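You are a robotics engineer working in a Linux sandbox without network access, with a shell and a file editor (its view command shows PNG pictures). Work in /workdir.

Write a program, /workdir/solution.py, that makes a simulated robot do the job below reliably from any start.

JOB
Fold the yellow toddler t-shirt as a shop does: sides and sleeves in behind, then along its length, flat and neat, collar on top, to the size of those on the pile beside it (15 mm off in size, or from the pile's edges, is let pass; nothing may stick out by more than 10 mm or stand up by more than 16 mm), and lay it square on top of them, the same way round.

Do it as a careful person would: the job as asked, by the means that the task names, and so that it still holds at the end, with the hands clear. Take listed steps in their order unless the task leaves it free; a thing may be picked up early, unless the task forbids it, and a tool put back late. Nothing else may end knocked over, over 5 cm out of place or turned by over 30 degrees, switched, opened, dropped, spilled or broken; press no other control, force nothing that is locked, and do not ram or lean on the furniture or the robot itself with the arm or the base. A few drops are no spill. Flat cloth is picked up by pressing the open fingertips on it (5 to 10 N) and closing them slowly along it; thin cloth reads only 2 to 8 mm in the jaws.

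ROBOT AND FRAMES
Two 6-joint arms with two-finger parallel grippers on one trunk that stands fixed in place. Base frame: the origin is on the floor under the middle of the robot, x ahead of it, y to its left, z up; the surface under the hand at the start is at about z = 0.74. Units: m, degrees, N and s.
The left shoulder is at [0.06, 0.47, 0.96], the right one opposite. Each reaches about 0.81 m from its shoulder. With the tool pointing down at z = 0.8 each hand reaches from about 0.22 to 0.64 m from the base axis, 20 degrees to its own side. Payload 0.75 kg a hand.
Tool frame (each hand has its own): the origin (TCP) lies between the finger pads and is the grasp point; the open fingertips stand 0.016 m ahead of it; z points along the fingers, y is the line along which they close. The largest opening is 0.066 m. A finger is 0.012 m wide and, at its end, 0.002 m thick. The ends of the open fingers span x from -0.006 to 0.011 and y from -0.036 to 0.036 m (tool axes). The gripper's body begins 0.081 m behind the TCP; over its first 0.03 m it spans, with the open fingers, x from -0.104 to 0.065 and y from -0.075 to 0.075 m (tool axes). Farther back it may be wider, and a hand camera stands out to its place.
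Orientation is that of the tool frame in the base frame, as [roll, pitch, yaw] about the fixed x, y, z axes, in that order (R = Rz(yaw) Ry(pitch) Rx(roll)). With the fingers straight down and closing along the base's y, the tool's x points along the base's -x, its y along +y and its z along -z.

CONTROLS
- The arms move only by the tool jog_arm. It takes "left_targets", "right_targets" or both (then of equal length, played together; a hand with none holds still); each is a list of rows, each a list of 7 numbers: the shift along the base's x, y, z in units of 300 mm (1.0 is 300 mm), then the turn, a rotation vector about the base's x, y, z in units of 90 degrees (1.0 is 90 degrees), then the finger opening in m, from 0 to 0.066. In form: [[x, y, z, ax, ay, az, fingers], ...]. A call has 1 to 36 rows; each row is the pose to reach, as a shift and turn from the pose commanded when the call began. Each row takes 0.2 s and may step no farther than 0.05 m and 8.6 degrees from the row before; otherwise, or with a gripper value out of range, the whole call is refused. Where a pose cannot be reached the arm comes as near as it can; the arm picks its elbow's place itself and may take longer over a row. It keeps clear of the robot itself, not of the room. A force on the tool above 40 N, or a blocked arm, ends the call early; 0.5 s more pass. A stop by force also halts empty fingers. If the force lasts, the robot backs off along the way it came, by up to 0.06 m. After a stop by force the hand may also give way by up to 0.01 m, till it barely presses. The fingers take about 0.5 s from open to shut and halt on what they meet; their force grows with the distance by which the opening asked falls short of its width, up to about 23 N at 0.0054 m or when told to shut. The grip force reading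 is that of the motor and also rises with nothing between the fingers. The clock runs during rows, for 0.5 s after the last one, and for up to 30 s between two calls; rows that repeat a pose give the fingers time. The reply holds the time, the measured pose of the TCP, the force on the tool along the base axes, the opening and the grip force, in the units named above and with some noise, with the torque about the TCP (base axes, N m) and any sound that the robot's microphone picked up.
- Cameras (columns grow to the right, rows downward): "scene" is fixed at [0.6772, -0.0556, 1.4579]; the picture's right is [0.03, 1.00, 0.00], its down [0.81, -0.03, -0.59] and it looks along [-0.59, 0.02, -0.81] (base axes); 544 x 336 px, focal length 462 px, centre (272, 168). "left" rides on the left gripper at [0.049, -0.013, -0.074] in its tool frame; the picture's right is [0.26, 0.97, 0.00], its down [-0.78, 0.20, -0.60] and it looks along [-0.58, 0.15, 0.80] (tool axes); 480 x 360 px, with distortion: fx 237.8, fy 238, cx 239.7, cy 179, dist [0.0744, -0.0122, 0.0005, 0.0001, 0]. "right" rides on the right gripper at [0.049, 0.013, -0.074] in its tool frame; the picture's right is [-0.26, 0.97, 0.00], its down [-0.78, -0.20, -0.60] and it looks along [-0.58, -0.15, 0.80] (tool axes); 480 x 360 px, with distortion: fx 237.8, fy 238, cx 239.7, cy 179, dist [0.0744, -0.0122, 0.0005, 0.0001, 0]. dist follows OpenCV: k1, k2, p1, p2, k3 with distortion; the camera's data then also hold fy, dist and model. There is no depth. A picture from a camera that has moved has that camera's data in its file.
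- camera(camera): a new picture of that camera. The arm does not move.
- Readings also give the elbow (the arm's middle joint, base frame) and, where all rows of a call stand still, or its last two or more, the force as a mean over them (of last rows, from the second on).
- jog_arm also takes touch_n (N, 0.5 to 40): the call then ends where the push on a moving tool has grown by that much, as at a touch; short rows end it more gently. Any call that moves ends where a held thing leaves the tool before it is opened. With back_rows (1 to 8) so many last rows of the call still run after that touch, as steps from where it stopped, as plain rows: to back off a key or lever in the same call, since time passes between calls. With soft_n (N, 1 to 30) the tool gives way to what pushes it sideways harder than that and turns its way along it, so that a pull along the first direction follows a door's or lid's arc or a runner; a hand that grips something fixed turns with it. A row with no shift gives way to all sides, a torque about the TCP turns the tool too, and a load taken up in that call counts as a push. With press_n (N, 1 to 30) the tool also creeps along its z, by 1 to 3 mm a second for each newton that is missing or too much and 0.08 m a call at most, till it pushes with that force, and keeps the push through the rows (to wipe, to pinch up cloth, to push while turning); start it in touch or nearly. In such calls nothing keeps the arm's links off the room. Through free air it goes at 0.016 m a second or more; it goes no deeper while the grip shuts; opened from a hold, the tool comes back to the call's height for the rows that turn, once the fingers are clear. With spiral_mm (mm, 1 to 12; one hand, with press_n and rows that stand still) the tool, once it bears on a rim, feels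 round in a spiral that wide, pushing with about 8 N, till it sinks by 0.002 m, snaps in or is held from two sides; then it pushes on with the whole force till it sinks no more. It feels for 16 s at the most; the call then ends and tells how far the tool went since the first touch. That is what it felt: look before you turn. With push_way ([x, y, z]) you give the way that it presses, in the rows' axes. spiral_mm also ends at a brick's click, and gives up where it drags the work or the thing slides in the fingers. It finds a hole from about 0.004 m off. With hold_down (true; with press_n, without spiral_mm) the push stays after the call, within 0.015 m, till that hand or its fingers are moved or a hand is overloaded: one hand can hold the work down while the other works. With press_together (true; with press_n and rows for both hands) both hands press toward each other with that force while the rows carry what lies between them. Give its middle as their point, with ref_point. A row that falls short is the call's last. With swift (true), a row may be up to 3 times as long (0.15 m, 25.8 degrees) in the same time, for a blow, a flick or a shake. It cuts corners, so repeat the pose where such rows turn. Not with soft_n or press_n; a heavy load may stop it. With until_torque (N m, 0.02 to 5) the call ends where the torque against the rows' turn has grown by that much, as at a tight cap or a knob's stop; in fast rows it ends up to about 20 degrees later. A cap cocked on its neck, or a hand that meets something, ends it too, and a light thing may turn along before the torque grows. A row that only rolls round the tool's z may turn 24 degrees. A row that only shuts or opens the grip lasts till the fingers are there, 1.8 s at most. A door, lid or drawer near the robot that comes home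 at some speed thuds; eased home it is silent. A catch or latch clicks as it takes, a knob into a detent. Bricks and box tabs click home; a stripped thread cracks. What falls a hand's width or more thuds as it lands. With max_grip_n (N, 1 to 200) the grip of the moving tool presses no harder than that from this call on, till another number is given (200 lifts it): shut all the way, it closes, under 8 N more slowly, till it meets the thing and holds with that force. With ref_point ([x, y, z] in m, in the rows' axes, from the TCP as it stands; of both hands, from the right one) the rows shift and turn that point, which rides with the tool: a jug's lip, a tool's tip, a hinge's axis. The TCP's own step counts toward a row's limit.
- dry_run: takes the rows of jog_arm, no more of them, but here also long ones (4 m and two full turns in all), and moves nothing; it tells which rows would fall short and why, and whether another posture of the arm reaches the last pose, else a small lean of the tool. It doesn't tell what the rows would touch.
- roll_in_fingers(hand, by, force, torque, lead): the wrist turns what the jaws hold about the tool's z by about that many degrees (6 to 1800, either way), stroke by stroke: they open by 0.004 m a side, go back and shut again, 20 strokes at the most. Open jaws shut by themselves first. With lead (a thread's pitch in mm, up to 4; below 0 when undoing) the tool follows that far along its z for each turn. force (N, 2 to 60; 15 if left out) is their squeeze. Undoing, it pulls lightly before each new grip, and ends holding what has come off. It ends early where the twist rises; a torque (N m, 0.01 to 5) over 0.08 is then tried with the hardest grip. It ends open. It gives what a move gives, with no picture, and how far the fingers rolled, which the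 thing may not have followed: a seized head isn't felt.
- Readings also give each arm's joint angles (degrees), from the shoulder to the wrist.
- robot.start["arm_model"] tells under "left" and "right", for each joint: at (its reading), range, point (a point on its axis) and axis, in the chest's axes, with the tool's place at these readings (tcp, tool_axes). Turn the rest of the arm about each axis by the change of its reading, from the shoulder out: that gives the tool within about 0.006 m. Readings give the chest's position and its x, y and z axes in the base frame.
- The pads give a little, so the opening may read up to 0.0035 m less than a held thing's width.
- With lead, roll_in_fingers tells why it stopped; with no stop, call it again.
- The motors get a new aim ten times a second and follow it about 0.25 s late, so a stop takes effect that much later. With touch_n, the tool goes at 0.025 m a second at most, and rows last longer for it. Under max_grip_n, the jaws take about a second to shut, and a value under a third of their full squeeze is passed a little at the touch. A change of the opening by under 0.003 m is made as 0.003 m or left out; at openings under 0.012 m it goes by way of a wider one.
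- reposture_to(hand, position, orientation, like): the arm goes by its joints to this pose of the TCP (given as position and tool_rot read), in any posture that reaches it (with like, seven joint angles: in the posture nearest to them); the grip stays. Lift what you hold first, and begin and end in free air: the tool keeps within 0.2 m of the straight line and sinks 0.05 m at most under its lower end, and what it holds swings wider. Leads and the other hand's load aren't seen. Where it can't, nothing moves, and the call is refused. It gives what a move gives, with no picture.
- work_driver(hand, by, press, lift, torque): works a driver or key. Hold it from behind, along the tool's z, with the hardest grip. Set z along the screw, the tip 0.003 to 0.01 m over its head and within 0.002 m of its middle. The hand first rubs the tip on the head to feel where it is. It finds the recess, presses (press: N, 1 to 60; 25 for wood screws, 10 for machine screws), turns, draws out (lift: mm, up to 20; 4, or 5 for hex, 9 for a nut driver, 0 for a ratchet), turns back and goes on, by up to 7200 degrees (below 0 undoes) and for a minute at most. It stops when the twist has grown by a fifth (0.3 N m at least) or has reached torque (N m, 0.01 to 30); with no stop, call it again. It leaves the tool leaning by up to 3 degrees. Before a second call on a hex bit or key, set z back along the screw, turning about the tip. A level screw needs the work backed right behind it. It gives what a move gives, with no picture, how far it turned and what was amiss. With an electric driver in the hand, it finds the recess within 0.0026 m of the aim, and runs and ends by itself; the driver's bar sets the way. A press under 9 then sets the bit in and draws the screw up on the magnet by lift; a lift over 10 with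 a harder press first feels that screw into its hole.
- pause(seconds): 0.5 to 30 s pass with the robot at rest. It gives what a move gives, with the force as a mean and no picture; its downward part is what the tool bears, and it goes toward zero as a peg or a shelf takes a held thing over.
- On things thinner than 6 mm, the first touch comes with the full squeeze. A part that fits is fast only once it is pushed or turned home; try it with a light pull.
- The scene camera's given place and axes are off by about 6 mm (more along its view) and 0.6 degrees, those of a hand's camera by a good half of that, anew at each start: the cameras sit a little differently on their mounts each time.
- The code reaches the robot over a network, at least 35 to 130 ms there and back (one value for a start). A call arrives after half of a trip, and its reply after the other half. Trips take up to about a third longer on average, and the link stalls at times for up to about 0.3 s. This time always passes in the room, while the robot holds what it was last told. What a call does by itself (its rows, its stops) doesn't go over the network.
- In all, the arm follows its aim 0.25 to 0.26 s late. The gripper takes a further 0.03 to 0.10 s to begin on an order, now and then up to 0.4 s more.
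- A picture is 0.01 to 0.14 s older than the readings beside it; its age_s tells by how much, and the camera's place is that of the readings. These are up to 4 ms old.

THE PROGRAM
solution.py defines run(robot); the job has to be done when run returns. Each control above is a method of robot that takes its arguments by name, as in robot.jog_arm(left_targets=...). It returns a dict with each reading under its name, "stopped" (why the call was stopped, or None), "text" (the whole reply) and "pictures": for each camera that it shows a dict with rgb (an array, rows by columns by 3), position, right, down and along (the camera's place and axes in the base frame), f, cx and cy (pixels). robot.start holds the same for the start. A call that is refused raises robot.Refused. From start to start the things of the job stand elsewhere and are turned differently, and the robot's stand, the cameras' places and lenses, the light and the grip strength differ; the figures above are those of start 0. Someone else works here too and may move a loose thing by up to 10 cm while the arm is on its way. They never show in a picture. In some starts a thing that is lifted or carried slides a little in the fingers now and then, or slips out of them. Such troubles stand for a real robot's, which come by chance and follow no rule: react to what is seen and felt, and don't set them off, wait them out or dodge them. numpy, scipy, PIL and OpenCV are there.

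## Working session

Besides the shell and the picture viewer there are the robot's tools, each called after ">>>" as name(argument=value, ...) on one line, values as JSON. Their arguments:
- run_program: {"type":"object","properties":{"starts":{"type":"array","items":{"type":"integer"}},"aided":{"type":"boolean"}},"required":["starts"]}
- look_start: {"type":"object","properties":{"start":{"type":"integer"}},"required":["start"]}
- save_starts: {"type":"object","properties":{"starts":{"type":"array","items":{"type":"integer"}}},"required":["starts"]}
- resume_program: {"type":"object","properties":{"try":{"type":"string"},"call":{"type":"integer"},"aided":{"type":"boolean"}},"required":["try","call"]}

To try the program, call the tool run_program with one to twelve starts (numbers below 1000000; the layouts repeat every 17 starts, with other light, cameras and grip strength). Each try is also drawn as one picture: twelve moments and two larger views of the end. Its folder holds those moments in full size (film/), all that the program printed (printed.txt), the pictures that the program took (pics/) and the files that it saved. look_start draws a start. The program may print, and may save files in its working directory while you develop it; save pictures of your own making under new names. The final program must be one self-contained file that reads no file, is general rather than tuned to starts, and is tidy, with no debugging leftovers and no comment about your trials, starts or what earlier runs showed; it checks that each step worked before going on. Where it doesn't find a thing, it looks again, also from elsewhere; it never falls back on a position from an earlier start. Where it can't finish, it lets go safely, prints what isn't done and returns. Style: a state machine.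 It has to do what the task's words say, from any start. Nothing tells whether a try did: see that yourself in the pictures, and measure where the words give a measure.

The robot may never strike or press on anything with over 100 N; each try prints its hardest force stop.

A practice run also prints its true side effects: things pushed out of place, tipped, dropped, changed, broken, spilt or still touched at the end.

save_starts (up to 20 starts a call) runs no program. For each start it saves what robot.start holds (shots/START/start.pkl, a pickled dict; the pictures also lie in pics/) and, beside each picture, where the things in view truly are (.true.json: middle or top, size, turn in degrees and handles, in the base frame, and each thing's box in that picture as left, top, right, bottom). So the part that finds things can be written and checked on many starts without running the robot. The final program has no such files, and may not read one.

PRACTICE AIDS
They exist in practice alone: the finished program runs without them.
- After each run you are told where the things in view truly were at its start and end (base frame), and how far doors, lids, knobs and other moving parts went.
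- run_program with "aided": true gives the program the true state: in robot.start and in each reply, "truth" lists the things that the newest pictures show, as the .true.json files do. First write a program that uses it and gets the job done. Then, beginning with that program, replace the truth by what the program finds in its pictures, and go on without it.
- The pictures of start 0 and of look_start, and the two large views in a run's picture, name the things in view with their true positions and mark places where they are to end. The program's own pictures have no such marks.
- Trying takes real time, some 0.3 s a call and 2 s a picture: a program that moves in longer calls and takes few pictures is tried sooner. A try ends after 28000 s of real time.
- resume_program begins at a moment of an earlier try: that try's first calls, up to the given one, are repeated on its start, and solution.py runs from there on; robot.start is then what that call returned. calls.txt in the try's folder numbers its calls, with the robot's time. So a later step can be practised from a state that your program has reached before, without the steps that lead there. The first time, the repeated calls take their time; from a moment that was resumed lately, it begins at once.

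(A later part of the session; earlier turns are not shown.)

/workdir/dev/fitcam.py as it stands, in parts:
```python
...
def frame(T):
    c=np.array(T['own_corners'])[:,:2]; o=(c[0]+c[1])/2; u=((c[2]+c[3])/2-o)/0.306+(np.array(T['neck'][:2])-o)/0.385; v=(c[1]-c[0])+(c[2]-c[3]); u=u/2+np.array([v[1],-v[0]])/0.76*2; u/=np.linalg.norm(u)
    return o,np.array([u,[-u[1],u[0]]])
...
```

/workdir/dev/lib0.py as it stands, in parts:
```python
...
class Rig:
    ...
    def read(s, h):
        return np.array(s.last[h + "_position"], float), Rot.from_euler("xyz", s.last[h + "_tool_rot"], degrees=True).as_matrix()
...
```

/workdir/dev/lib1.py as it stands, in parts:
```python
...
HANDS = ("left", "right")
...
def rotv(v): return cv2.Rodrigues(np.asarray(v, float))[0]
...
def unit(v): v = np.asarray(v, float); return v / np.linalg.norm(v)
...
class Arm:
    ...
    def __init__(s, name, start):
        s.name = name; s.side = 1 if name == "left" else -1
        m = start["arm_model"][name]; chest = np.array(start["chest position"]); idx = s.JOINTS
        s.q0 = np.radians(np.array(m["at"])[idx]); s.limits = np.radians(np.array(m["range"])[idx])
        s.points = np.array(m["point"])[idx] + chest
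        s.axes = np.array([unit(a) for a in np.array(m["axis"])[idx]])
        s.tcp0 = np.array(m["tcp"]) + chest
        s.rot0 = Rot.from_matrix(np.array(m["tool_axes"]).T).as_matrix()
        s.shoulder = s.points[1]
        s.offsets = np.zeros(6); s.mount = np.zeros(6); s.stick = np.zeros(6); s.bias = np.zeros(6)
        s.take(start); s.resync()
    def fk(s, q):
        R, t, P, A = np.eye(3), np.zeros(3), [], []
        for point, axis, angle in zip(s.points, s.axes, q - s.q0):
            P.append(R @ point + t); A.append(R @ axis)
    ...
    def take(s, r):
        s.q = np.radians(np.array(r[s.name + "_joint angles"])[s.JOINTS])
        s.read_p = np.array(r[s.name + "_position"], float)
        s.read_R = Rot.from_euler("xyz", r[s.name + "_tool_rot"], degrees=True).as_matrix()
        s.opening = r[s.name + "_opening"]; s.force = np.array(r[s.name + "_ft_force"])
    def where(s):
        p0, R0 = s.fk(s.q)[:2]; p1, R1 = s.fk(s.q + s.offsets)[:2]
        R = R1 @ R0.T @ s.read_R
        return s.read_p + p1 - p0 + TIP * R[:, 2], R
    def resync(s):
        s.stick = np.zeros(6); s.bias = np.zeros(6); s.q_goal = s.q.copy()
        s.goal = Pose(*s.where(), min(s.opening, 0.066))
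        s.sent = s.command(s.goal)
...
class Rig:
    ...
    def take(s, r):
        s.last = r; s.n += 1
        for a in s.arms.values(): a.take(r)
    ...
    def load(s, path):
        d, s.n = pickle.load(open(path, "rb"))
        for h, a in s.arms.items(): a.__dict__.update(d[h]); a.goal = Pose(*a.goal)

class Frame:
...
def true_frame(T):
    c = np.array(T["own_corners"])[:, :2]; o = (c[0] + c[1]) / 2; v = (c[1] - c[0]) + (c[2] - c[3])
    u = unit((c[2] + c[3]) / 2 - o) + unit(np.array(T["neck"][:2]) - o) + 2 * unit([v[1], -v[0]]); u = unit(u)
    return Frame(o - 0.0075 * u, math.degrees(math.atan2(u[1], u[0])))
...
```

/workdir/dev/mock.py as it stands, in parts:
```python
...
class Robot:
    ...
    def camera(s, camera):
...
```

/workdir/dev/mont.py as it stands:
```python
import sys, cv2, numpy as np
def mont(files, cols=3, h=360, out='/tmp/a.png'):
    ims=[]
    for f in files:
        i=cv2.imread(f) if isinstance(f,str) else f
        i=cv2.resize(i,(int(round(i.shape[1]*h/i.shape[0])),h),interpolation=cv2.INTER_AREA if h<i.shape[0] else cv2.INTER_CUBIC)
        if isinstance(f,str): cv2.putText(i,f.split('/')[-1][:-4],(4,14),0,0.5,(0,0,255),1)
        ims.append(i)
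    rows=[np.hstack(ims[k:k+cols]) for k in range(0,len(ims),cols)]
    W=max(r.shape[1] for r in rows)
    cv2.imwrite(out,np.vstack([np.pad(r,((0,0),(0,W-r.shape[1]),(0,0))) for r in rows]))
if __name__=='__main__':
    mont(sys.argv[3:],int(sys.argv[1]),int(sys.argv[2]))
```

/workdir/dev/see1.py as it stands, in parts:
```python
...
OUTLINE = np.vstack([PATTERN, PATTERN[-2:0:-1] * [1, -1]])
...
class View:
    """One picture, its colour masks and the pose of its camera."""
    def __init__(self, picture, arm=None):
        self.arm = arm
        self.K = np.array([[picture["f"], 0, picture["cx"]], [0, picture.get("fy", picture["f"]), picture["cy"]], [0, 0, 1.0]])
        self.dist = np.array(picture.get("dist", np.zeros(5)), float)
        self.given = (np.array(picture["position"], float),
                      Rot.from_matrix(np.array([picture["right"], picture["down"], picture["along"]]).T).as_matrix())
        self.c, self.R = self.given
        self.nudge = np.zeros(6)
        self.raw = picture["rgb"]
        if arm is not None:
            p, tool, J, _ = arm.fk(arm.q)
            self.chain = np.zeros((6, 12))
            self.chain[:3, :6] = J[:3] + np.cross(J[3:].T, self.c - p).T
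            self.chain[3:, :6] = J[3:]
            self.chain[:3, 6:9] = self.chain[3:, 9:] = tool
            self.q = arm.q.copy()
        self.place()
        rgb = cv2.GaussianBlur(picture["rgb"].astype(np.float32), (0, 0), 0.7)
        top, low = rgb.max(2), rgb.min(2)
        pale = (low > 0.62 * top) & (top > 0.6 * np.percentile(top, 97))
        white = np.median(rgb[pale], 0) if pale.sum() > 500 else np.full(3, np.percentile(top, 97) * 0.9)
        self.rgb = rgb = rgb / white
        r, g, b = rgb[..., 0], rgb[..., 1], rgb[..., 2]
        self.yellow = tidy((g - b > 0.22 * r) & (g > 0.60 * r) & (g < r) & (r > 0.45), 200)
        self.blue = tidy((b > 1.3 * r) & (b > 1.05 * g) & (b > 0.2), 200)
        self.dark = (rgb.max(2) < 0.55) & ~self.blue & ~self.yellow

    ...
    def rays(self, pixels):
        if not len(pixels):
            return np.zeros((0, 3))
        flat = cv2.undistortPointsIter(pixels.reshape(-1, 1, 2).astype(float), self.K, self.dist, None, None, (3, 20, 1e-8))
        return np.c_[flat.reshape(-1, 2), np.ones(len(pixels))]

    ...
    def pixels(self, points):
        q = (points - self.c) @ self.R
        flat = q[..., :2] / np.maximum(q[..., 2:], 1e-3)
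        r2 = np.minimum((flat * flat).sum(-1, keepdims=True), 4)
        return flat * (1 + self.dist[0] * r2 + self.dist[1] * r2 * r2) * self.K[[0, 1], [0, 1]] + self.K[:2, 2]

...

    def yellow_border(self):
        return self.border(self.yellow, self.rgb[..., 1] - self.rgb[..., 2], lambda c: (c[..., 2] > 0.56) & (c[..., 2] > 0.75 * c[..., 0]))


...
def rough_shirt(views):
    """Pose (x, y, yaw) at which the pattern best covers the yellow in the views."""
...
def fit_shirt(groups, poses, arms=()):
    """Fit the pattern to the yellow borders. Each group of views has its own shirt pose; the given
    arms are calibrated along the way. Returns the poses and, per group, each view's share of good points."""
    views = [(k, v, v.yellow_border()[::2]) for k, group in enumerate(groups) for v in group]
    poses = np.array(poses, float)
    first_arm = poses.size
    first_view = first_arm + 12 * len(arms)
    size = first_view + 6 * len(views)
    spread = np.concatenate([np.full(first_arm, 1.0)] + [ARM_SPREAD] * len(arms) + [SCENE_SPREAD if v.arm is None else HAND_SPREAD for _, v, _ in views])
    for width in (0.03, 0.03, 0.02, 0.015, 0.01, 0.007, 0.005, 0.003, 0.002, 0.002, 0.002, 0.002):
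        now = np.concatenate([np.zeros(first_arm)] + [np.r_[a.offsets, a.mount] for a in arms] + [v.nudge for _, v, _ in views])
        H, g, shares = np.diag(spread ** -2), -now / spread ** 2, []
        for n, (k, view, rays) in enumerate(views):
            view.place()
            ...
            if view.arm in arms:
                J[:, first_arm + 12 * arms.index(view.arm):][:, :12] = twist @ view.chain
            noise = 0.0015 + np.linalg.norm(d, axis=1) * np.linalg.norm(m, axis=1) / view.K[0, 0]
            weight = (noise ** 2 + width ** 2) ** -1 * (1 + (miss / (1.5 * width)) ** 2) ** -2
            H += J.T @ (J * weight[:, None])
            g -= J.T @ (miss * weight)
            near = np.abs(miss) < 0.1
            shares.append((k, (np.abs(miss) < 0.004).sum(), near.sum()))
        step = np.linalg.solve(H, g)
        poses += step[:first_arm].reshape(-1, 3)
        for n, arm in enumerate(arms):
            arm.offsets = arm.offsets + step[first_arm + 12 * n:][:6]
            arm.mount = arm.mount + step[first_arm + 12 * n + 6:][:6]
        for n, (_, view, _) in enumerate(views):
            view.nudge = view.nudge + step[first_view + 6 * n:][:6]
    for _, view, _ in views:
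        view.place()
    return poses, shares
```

View /tmp/b.png

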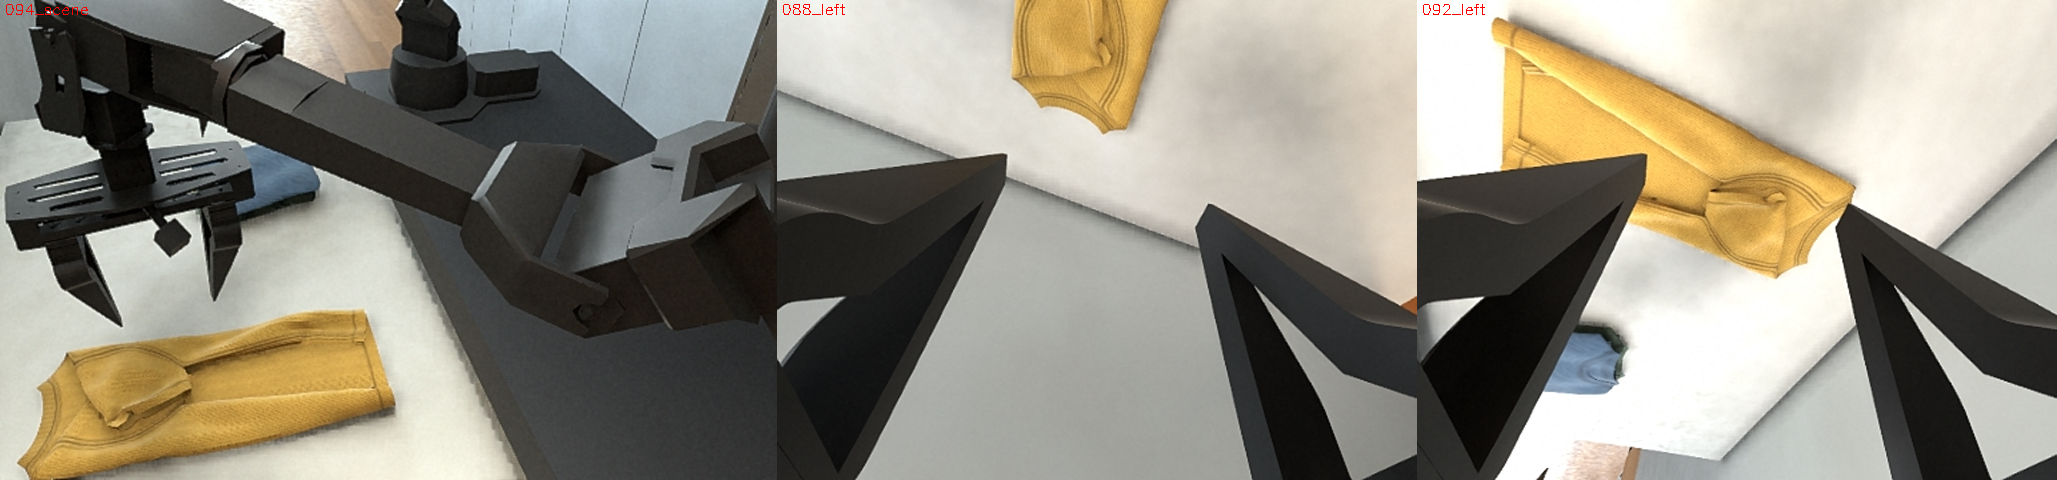

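View /tmp/a.png

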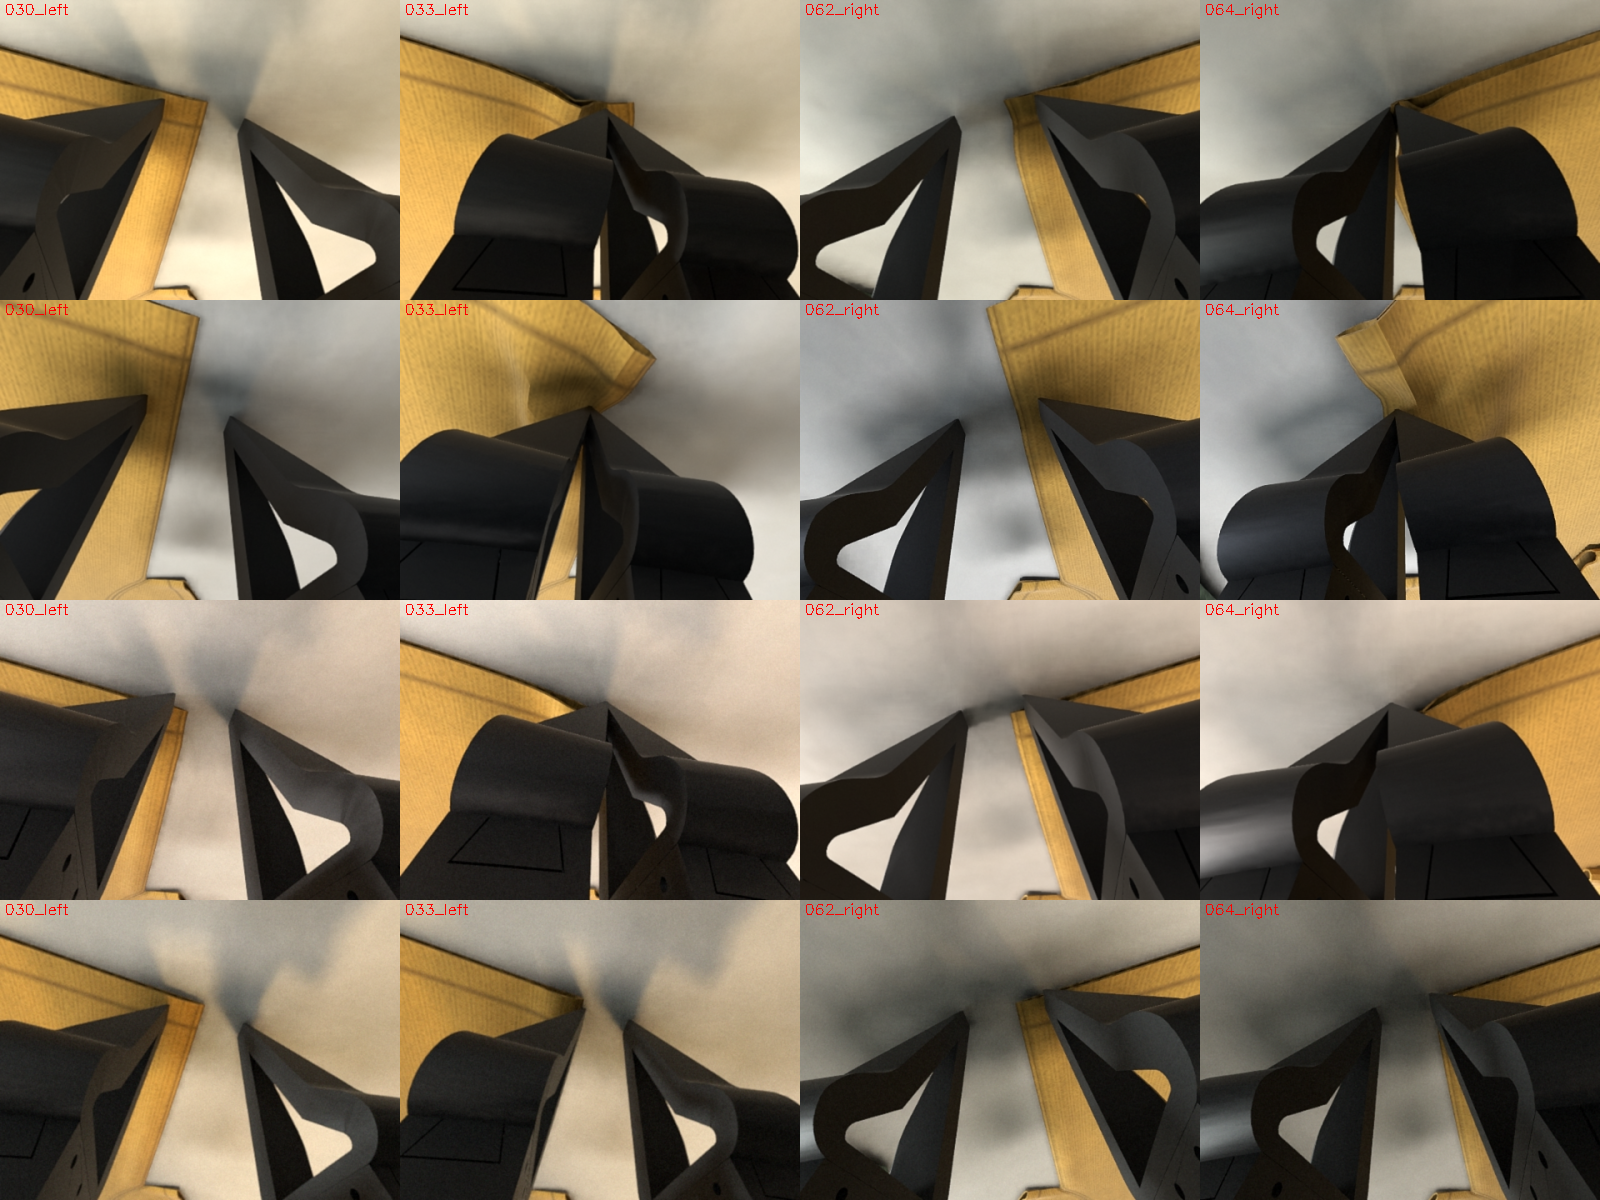

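```bash
cd /workdir/dev; cat > t2.py <<'EOF'
exec(open('lib1.py').read()); exec(open('see1.py').read())
import glob
from mont import mont
np.set_printoptions(precision=1,suppress=True,linewidth=200)
def tips(view, tool_c, tool_R, w, guess=(0.002,0.0,0.016)):
    out=[]
    for side in (-1,1):
        T=np.array([guess[0],side*(w/2+guess[1]),guess[2]])
        v=View.__new__(View); v.__dict__.update(view.__dict__); v.c,v.R=tool_c,tool_R
        u=v.pixels(T[None])[0]; x,y=int(u[0]),int(u[1]); r=32
        patch=view.rgb[y-r:y+r,x-r:x+r].max(2)
        dark=patch<0.55*np.percentile(patch,70)
        lab,n=ndi.label(ndi.binary_opening(dark))
        if n!=1 or not 0.03<dark.mean()<0.45: out.append(None); continue
        yy,xx=np.nonzero(dark&ndi.binary_dilation(lab>0,iterations=3))
        back=v.pixels((T+[0,side*0.002,-0.004])[None])[0]; d=unit(u-back)
        sc=xx*d[0]+yy*d[1]; k=sc>sc.max()-1.5
        out.append((np.array([xx[k].mean()+x-r,yy[k].mean()+y-r]),u))
    return out
ims=[];D=[]
for d in sorted(glob.glob('/workdir/runs/007_*')):
    rec=pickle.load(open(d+'/rec.pkl','rb')); last={}
    for r in rec:
        if 'read' in r: last=r['read']; continue
        h=r['cam']
        if h=='scene': continue
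        p=np.array(last[h+'_position']); R=Rot.from_euler('xyz',last[h+'_tool_rot'],degrees=True).as_matrix(); w=last[h+'_opening']
        if w<0.02: continue
        v=View(r['pic']); c,Q=R.T@(v.c-p),R.T@v.R
        t=tips(v,c,Q,w)
        for side,x in zip((-1,1),t):
            if x is not None: D.append((d[-3:],h,side,w,x[0]-x[1],v.rays(x[0][None])[0]@Q.T,c))
        if r['n'] in (5,6,30) and len(ims)<24:
            im=v.raw[...,::-1].copy()
            for x in t:
                if x is not None: cv2.circle(im,tuple(int(round(a)) for a in x[0]),1,(0,0,255),-1); cv2.circle(im,tuple(int(a) for a in x[1]),2,(255,0,0),-1)
            ims.append(im[80:240,120:380])
mont(ims,6,200)
for s in sorted(set(x[0] for x in D)):
    for h in HANDS:
        o=''
        for side in (-1,1):
            e=np.array([x[4] for x in D if x[:3]==(s,h,side) and x[3]>0.06]); o+=f' n={len(e)} {np.median(e,0)} sd {e.std(0)}'
        print(s,h,o)
pickle.dump(D,open('/tmp/tips.pkl','wb'))
EOF
python3 t2.py
```

```text
205 left  n=10 [  4.4 -12.7] sd [7.8 6.3] n=13 [10.2 -9.8] sd [0.6 1.3]
205 right  n=13 [-11.9 -11.9] sd [1.1 1.1] n=13 [ -3.5 -16.9] sd [1.  1.3]
225 left  n=7 [12.5 -5.3] sd [0.6 1. ] n=12 [11.9 -5. ] sd [0.7 0.9]
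225 right  n=12 [ -3.5 -11.6] sd [0.8 1.7] n=13 [ -2.3 -14.4] sd [ 8.  10.6]
245 left  n=13 [11.4 -4.2] sd [1.3 1.8] n=13 [ 6.5 -4.3] sd [0.6 1.6]
245 right  n=12 [  0.  -18.7] sd [1.  0.9] n=12 [  5.8 -23.6] sd [1.2 0.9]
265 left  n=9 [-22.9 -19.5] sd [1.2 2. ] n=12 [-11.3 -12.5] sd [1.3 1.4]
265 right  n=13 [-1.7 -9.8] sd [1.4 1.1] n=13 [  2.3 -14.5] sd [0.7 1.2]
285 left  n=8 [ -4.  -23.2] sd [1.  2.4] n=13 [  6.  -17.8] sd [1.2 1.8]
285 right  n=13 [-18.5 -17.9] sd [0.9 1.4] n=12 [ -0.8 -24.8] sd [0.5 1.3]
305 left  n=7 [-14.  -12.1] sd [1.2 1.7] n=7 [-1.6 -8. ] sd [1.9 1.7]
305 right  n=7 [ -3.4 -10.5] sd [1.1 2.4] n=7 [ -2.1 -12.1] sd [0.6 2.9]
308 left  n=7 [ -2.6 -24.6] sd [1.1 1.3] n=8 [  8.7 -17.9] sd [0.8 1.1]
308 right  n=8 [-12.6  -7.4] sd [1.7 1.5] n=7 [  9.9 -16. ] sd [1.5 1.7]
328 left  n=8 [  1.3 -14.4] sd [1.3 1.2] n=8 [  6.6 -10.1] sd [1.2 1.1]
328 right  n=9 [-12.5  -1.3] sd [1.2 1.3] n=10 [-9.3 -4.2] sd [0.8 1.4]
348 left  n=9 [  0.3 -17.4] sd [1.2 1.4] n=9 [  5.1 -12.2] sd [14.5 14.4]
348 right  n=9 [-19.7 -11.5] sd [1.  1.1] n=1 [-11.9 -13.1] sd [0. 0.]
368 left  n=8 [-12.5 -23.2] sd [1.5 0.8] n=8 [  0.2 -15.7] sd [1.5 0.6]
368 right  n=10 [ -0.5 -11.8] sd [1.  1.3] n=10 [ -1.3 -14.4] sd [1.4 1.4]
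388 left  n=8 [  1.  -20.8] sd [1.5 2.5] n=7 [  9.4 -13.9] sd [1.  2.3]
388 right  n=8 [ -4.3 -14.8] sd [0.9 1.1] n=10 [ 17.1 -23.9] sd [1.  1.2]
391 left  n=13 [ -1.4 -24.1] sd [1.1 1.5] n=13 [  5.6 -18.7] sd [1.4 1. ]
391 right  n=13 [-11.9 -16.6] sd [0.7 1.8] n=13 [ -1.7 -21.2] sd [0.9 1.8]
```

View /tmp/a.png

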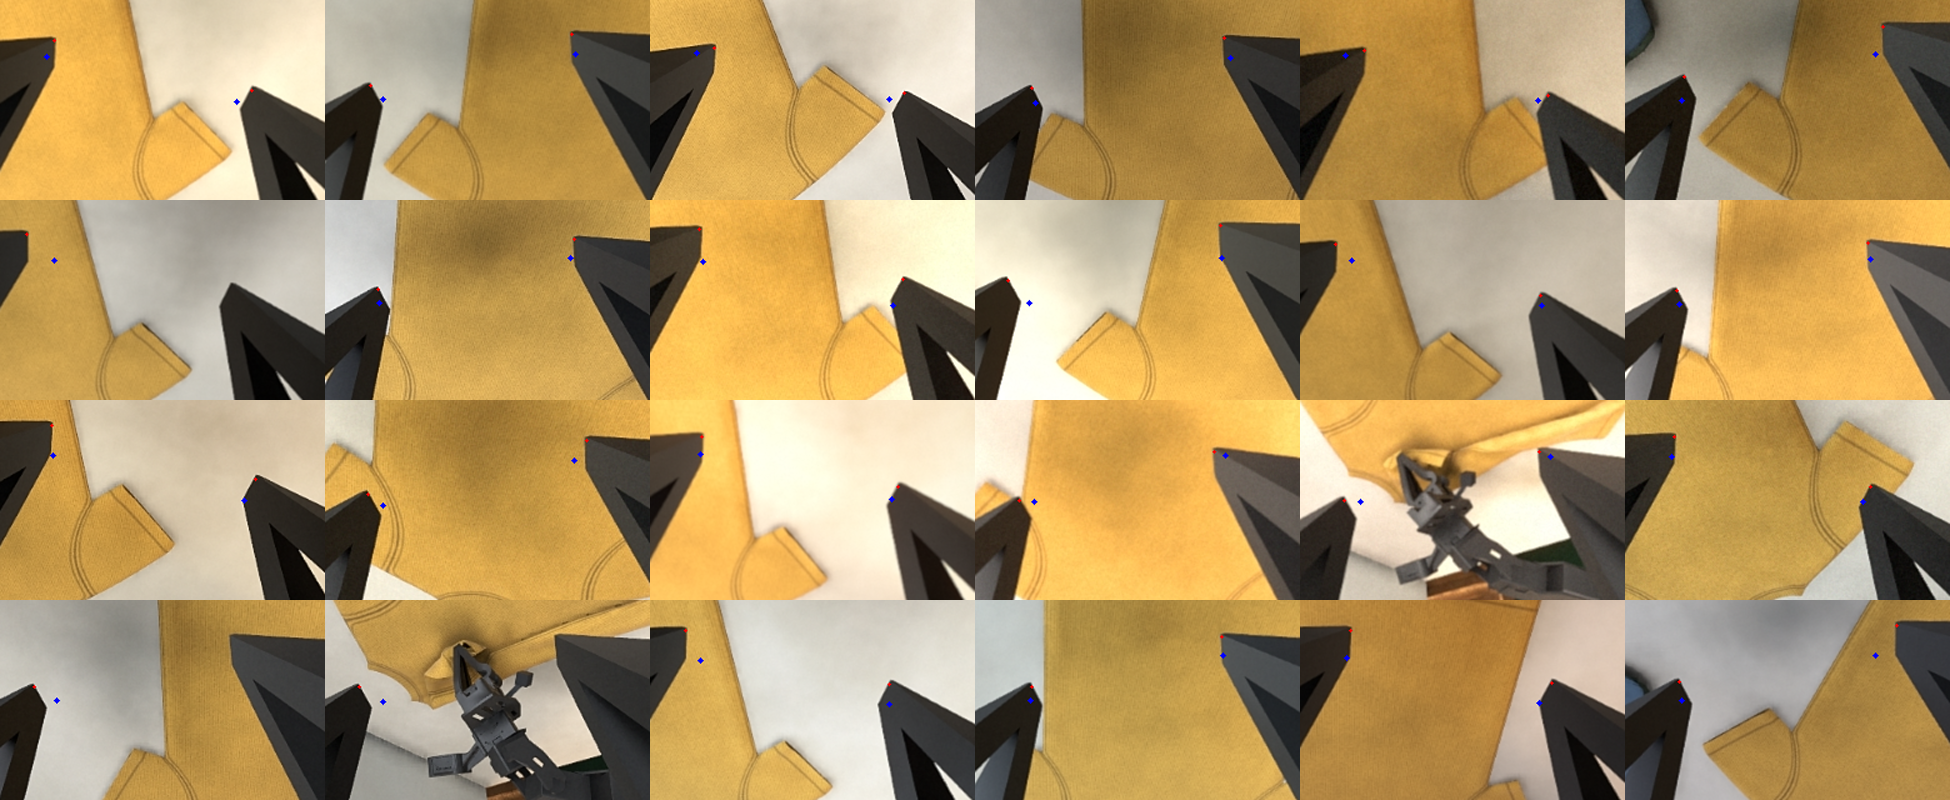

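```bash
cd /workdir/dev; cat > t3.py <<'EOF'
exec(open('lib1.py').read())
from scipy.optimize import least_squares
D=pickle.load(open('/tmp/tips.pkl','rb')); keys=sorted(set(x[:2] for x in D))
K=np.array([keys.index(x[:2]) for x in D]); side=np.array([x[2] for x in D]); w=np.array([x[3] for x in D]); ray=np.array([unit(x[5]) for x in D]); c=np.array([x[6] for x in D])
def res(p):
    m=p[3:].reshape(-1,3); T=np.c_[np.full(len(w),p[0]),side*(w/2+p[1]),np.full(len(w),p[2])]
    return np.r_[np.cross(ray,T-c-m[K]).ravel()/0.0005, m.ravel()/0.003]
r=least_squares(res,np.r_[0.006,0,0.016,np.zeros(3*len(keys))],loss='soft_l1')
print(r.x[:3]*1000); print((r.x[3:].reshape(-1,3)*1000).round(1).T, r.x[3:].reshape(-1,3).std(0)); print(np.median(np.abs(res(r.x)[:3*len(w)]))*0.5)
rec=pickle.load(open('/workdir/runs/007_start225/rec.pkl','rb'))
p=[r for r in rec if 'pic' in r][0]['pic']; print({k:v for k,v in p.items() if k!='rgb'})
print([round(r['pic']['age_s'],2) for r in rec if 'pic' in r])
EOF
python3 t3.py
```

```text
[13.10766207 -3.36190343  5.87239358]
[[ 0.8 -0.4  3.7  2.   5.1 -0.6  0.8  1.8 -2.3 -4.4  0.9  1.9 -2.6 -2.5
   1.2  3.2  0.6 -0.9 -1.5  2.7 -1.3 -2.9 -2.1 -2.1]
 [-0.1 -0.1 -2.7 -1.2 -1.8 -4.   8.8 -2.6  3.2 -0.7  5.4 -1.4  2.5 -2.8
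   1.1  2.   1.8  2.4  5.2 -1.9  1.1 -5.3  2.5 -1.1]
 [ 0.2  0.5 -1.8 -2.9 -3.8 -2.6  0.9 -1.2  0.2  3.5  3.4 -1.8  0.4  7.6
  -0.6  1.1 -1.   1.1  1.1 -4.1  0.3  4.9 -1.4  0.5]] [0.00234474 0.00321021 0.00264961]
0.26691627077567515
{'position': array([0.363 , 0.128 , 1.1938]), 'right': array([-0.2499,  0.9623, -0.1073]), 'down': array([0.7192, 0.2586, 0.6449]), 'along': array([ 0.6484,  0.084 , -0.7568]), 'f': 237.8, 'cx': 239.7, 'cy': 179.0, 'fy': 238.0, 'dist': array([ 0.0744, -0.0122,  0.0005,  0.0001,  0.    ]), 'model': 'radial', 'age_s': 0.018}
[0.02, 0.03, 0.04, 0.03, 0.03, 0.02, 0.02, 0.04, 0.04, 0.03, 0.03, 0.04, 0.04, 0.02, 0.04, 0.03, 0.04, 0.03, 0.04, 0.03, 0.02, 0.04, 0.02, 0.04, 0.03, 0.04, 0.04, 0.02, 0.03, 0.03, 0.02, 0.02, 0.05, 0.03, 0.05, 0.05, 0.05, 0.04, 0.05, 0.03, 0.04, 0.02, 0.04, 0.05, 0.03]
```

```bash
cd /workdir/dev; cat > t3.py <<'EOF'
exec(open('lib1.py').read())
from scipy.optimize import least_squares
D=pickle.load(open('/tmp/tips.pkl','rb')); keys=sorted(set(x[:2] for x in D))
K=np.array([keys.index(x[:2]) for x in D]); side=np.array([x[2] for x in D]); w=np.array([x[3] for x in D]); ray=np.array([unit(x[5]) for x in D]); c=np.array([x[6] for x in D])
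for fix in (0,1):
  def res(p):
    m=p[3:].reshape(-1,3); T=np.c_[np.full(len(w),p[0]),side*(w/2+p[1]),np.full(len(w),0.0155 if fix else p[2])]
    d=T-c-m[K]; d/=np.linalg.norm(d,axis=1)[:,None]
    return np.r_[np.cross(ray,d).ravel()/0.005, m.ravel()/0.003/3]
  r=least_squares(res,np.r_[0.006,0,0.016,np.zeros(3*len(keys))],loss='cauchy')
  print(r.x[:3]*1000); print((r.x[3:].reshape(-1,3)*1000).round(1).T, r.x[3:].reshape(-1,3).std(0)); print(np.median(np.abs(res(r.x)[:3*len(w)]))*0.5)
for h in HANDS:
    k=np.array([x[1]==h for x in D]); print(c[k].mean(0),c[k].std(0))
for s in ('205','225','265'):
    k=np.array([x[:2]==(s,'left') for x in D]); print(c[k].mean(0),c[k].std(0))
EOF
python3 t3.py
```

```text
[ 7.61370617  1.13328176 18.14684931]
[[ 0.9 -0.6  4.1  2.1  6.  -0.8  1.1  1.9 -2.5 -5.2  1.3  2.4 -3.  -2.7
   1.2  3.5  0.7 -1.1 -1.7  2.9 -1.5 -3.5 -2.3 -2.5]
 [-2.   1.7 -4.9  0.4 -4.2 -2.8  8.  -1.   1.4  1.3  4.2  0.5  0.8 -1.1
  -0.7  4.2  0.1  5.   4.1 -0.2 -0.5 -4.4  0.8  0.8]
 [ 0.1  0.7 -2.  -3.1 -4.6 -3.   1.  -1.2 -0.   4.2  3.6 -2.9  0.3  8.4
  -0.6  1.4 -1.2  1.   1.4 -4.6  0.2  5.7 -1.7  0.8]] [0.00268494 0.00302925 0.00302896]
0.2350064781777017
[  7.80976847   0.97547457 -26.88507291]
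[[ 0.9 -0.6  4.   2.1  5.9 -0.8  1.1  1.9 -2.5 -5.2  1.3  2.4 -3.  -2.7
   1.2  3.5  0.7 -1.1 -1.7  2.9 -1.5 -3.5 -2.2 -2.5]
 [-1.9  1.6 -4.8  0.3 -4.1 -2.9  8.  -1.   1.5  1.2  4.2  0.4  0.8 -1.1
  -0.6  4.2  0.2  4.9  4.2 -0.3 -0.4 -4.4  0.9  0.7]
 [-2.1 -1.5 -4.2 -5.3 -6.8 -5.2 -1.2 -3.5 -2.2  2.   1.4 -5.  -1.9  6.2
  -2.8 -0.8 -3.4 -1.2 -0.8 -6.8 -2.   3.4 -3.9 -1.4]] [0.00267249 0.00301844 0.00301799]
0.2349740483636495
[ 0.04886271 -0.01287361 -0.07407733] [0.00070749 0.00093391 0.00059945]
[ 0.04846286  0.0128664  -0.07345047] [0.00061987 0.00075346 0.0005139 ]
[ 0.04910305 -0.01203439 -0.07417029] [0.00060549 0.00045176 0.00038194]
[ 0.04813182 -0.0119135  -0.07408983] [0.00050358 0.00027009 0.00028718]
[ 0.04903576 -0.01393318 -0.07406747] [0.0007409  0.00043213 0.00025405]
```

```bash
cd /workdir/dev; python3 - <<'EOF'
import re
s=open('see1.py').read()
s=s.replace('''            self.q = arm.q.copy()
''','''            self.q, self.opening = arm.q.copy(), arm.opening
''')
s=s.replace('''    def yellow_border(self):''','''    def fingertips(self):
        """Pairs of a fingertip's corner and the ray on which it shows, both in the tool frame."""
        found, (c, R) = [], self.arm.camera
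        for side in (-1, 1):
            corner = np.array([0.0076, side * (self.opening / 2 + 0.0011), 0.0181])
            at, behind = self.project((np.array([corner, corner + [0, side * 0.002, -0.004]]) - c) @ R)
            origin = at.astype(int) - [38, 48]
            patch = self.rgb[origin[1]:origin[1] + 76, origin[0]:origin[0] + 76].max(2)
            dark = patch < 0.55 * np.percentile(patch, 70)
            blobs, count = ndi.label(ndi.binary_opening(dark))
            if count == 1 and 0.02 < dark.mean() < 0.45:
                pixels = np.argwhere(dark & ndi.binary_dilation(blobs > 0, iterations=3))[:, ::-1]
                ahead = pixels @ unit(at - behind)
                found.append((corner, unit(R @ self.rays(origin + pixels[ahead > ahead.max() - 1.5].mean(0)[None])[0])))
        return found

    def yellow_border(self):''')
s=s.replace('''        q = (points - self.c) @ self.R
        flat''','''        return self.project((points - self.c) @ self.R)

    def project(self, q):
        flat''')
s=s.replace('''    poses = np.array(poses, float)
''','''    tips = [(v.arm, *tip) for _, v, _ in views if v.arm in arms and v.opening > 0.02 for tip in v.fingertips()]
    poses = np.array(poses, float)
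''')
s=s.replace('''        step = np.linalg.solve(H, g)
''','''        for arm, corner, ray in tips:
            ray, d = rotv(arm.mount[3:]) @ ray, corner - arm.camera[0] - arm.mount[:3]
            across = np.eye(3) - np.outer(ray, ray)
            miss = across @ d
            J = np.c_[across, np.cross(np.eye(3), d).T]
            weight = 0.001 ** -2 * (1 + miss @ miss / (0.7 * width) ** 2) ** -2
            k = first_arm + 12 * arms.index(arm) + 6
            H[k:k + 6, k:k + 6] += weight * J.T @ J
            g[k:k + 6] += weight * J.T @ miss
        step = np.linalg.solve(H, g)
''')
open('see1.py','w').write(s)
s=open('lib1.py').read()
s=s.replace('''        s.take(start); s.resync()
''','''        s.take(start); s.resync()
        p = start["pictures"][name]
        s.camera = (s.read_R.T @ (p["position"] - s.read_p), s.read_R.T @ Rot.from_matrix(np.array([p["right"], p["down"], p["along"]]).T).as_matrix())
''')
open('lib1.py','w').write(s)
EOF
cat > t4.py <<'EOF'
exec(open('lib1.py').read()); exec(open('see1.py').read())
import glob, json
from PIL import Image
np.set_printoptions(precision=1,suppress=True,linewidth=200)
def start_of(d):
    n=int(d.split('start')[-1]); st=pickle.load(open(f'/workdir/shots/{n}/start.pkl','rb'))
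    tr=[t for f in glob.glob(f'/workdir/shots/{n}/pics/*.true.json') for t in json.load(open(f))['things']]
    return st,tr
E=[]
for d in sorted(glob.glob('/workdir/runs/007_*')):
    st,tr=start_of(d); rec=pickle.load(open(d+'/rec.pkl','rb'))
    arms={h:Arm(h,st) for h in HANDS}; V=[View(p,arms.get(c)) for c,p in st['pictures'].items()]; G=[V,[]]; T=[[t for t in tr if 'yellow' in t['name']][0],None]; k=0
    for r in rec:
        if 'read' in r:
            for a in arms.values(): a.take(r['read'])
        elif k<12:
            G[k>=8].append(View(r['pic'],arms[r['cam']])); k+=1
            t=[t for t in r['truth']['things'] if 'yellow' in t['name']]
            if k>8 and t: T[1]=t[0]
    TF=[true_frame(t) for t in T]; tp=np.array([np.r_[F.o[:2],math.radians(F.yaw)] for F in TF])
    t=time.time(); P,sh=fit_shirt(G[:1],[rough_shirt(V)[0]],list(arms.values())); e0=(P[0]-tp[0])*[1000,1000,57]
    P,sh=fit_shirt(G,[P[0],tp[1]+0.005],list(arms.values())); e=(P-tp)*[1000,1000,57]; o=''
    for r in rec:
        if 'read' in r and 'press' in r['tag']:
            a=arms[r['h']]; a.take(r['read']); p,R=a.where(); o+=f" {r['h'][0]}{(p[2]-abs(R[2,1])*a.opening/2-0.74)*1000:.1f}"
    print(d[-3:],e0,e[0],e[1],arms['left'].mount[:3]*1000,arms['right'].mount[:3]*1000,o,round(time.time()-t,1)); E.append(np.r_[e0,e[1]])
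print(np.mean(E,0),np.std(E,0),np.median(E,0))
EOF
python3 -c "
import pickle
rec=pickle.load(open('/workdir/runs/007_start225/rec.pkl','rb'))
print([r for r in rec if 'pic' in r][0]['keys'])"
```

```text
['stopped', 'text', 'taken', 'truth', 'pictures']
```

>>> save_starts(starts=[205,225,245,265,285,305,308,328,348,368,388,391])

```text
shots/205: start.pkl, pics/000_scene.true.json, pics/000_right.true.json, pics/000_left.true.json
shots/225: start.pkl, pics/000_scene.true.json, pics/000_right.true.json, pics/000_left.true.json
shots/245: start.pkl, pics/000_scene.true.json, pics/000_right.true.json, pics/000_left.true.json
shots/265: start.pkl, pics/000_scene.true.json, pics/000_right.true.json, pics/000_left.true.json
shots/285: start.pkl, pics/000_scene.true.json, pics/000_right.true.json, pics/000_left.true.json
shots/305: start.pkl, pics/000_scene.true.json, pics/000_right.true.json, pics/000_left.true.json
shots/308: start.pkl, pics/000_scene.true.json, pics/000_right.true.json, pics/000_left.true.json
shots/328: start.pkl, pics/000_scene.true.json, pics/000_right.true.json, pics/000_left.true.json
shots/348: start.pkl, pics/000_scene.true.json, pics/000_right.true.json, pics/000_left.true.json
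shots/368: start.pkl, pics/000_scene.true.json, pics/000_right.true.json, pics/000_left.true.json
shots/388: start.pkl, pics/000_scene.true.json, pics/000_right.true.json, pics/000_left.true.json
shots/391: start.pkl, pics/000_scene.true.json, pics/000_right.true.json, pics/000_left.true.json
```

```bash
cd /workdir/dev; python3 t4.py
```

```text
Traceback (most recent call last):
  File "/workdir/dev/t4.py", line 18, in <module>
    t=[t for t in r['truth']['things'] if 'yellow' in t['name']]
                  ~~~~~~~~~~^^^^^^^^^^
TypeError: list indices must be integers or slices, not str
```

```bash
cd /workdir/dev; sed -i "s/r\['truth'\]\['things'\]/r['truth']/" t4.py; python3 t4.py
```

```text
205 [-7.1  1.1  0.2] [-5.3  1.  -0. ] [-7.3  1.9 -0.7] [ 1.4 -2.3  0.1] [0.5 1.  1.3]  l4.8 l4.5 r3.8 r2.9 0.3
225 [-5.1  3.4  0.8] [-3.1  3.3  0.7] [-5.   3.   0.7] [ 5.1 -4.1 -1.6] [ 2.5 -0.2 -3.5]  l2.0 l2.8 r1.3 r3.1 0.3
245 [-5.5 -3.4  0.2] [-3.4 -3.3  0.1] [-5.9 -3.9  0.7] [ 6.5 -4.9 -4.6] [-0.3 -3.1 -2.7]  l1.9 l3.6 r3.9 r3.9 0.3
265 [8.5 3.  0. ] [8.4 0.7 0.1] [ 0.7  5.  -0.5] [-0.   7.   0.2] [ 1.9 -1.2 -0.4]  l5.8 l7.9 r2.4 r3.3 0.3
285 [-7.1 -0.1  0.4] [-6.9  1.   0.4] [-8.3 -0.   0.5] [-2.6  0.4  0.2] [-5.1  0.7  3.8]  l2.5 l3.2 r3.9 r4.7 0.3
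305 [-0.5  6.8  0.8] [-0.1  5.5  0.8] [-4.4  7.9  0.4] [1.2 3.4 3.4] [ 2.9  0.8 -2.2]  l20.9 r68.6 0.3
308 [-1.5  0.1  0.4] [ 0.1 -0.2  0.5] [-1.1  0.8  0.5] [-3.2  0.5  0.3] [-2.  -0.9  7.9]  l3.7 r3.0 0.3
328 [ 2.4  2.5 -0.1] [ 2.3  0.9 -0.1] [-0.9  1.8 -0.2] [ 2.6 -0.5 -0.2] [4.7 4.1 1.7]  l5.2 0.3
348 [-4.2  4.5  0.2] [-3.6  4.1  0.2] [-5.4  4.   0.2] [ 0.8 -0.5 -1.3] [-0.2  4.9 -0.7]  l1.8 r6.1 0.3
368 [ 7.4  1.8 -0.2] [ 7.3  0.8 -0.2] [ 0.6  3.3 -0.1] [-1.5  2.8  0.9] [ 3.  -1.1 -3.8]  l5.5 0.3
388 [ 3.4 -6.1 -0.3] [ 4.  -5.3 -0.4] [ -8.  -11.1   0.5] [-0.8 -0.9  0.5] [-2.3 -4.9  4.9]  l3.9 r4.6 0.3
391 [-6.6  2.1  0.2] [-4.8  2.9  0.1] [-5.4  3.1  0.1] [-2.5  0.3 -1.7] [-3.   0.6  0.7]  l2.1 l2.3 r3.3 r4.6 0.3
[-1.3  1.3  0.2 -4.2  1.3  0.2] [5.3 3.3 0.3 3.1 4.6 0.4] [-2.8  2.   0.2 -5.2  2.4  0.3]
```

```bash
cd /workdir/dev; cat >> t4.py <<'EOF'
EOF
python3 - <<'EOF'
s=open('t4.py').read()
s=s.replace("    print(d[-3:],e0","""    F=Frame(P[1,:2],math.degrees(P[1,2])); seen=0
    for r in rec:
        if 'read' in r:
            for a in arms.values(): a.take(r['read'])
            tag=r['tag']
        elif 'press' in tag and seen<1:
            seen+=1; v=View(r['pic'],arms[r['cam']]); im=v.raw[...,::-1].copy()
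            dense=np.concatenate([np.linspace(a,b,60) for a,b in zip(OUTLINE,np.roll(OUTLINE,-1,0))])
            for Fr,col in ((F,(0,0,255)),(TF[1],(255,0,0))):
                for p in v.pixels(np.array([Fr.at(u,w,0.003) for u,w in dense])):
                    if abs(p).max()<1000: cv2.circle(im,(int(p[0]),int(p[1])),1,col,-1)
            cv2.putText(im,d[-3:],(5,20),0,0.6,(0,0,255),2); ims.append(im)
    print(d[-3:],e0""").replace("E=[]","E=[];ims=[]")+"from mont import mont\nmont(ims,4,330)\n"
open('t4.py','w').write(s)
EOF
python3 t4.py > /dev/null
```

```text
(no output)
```

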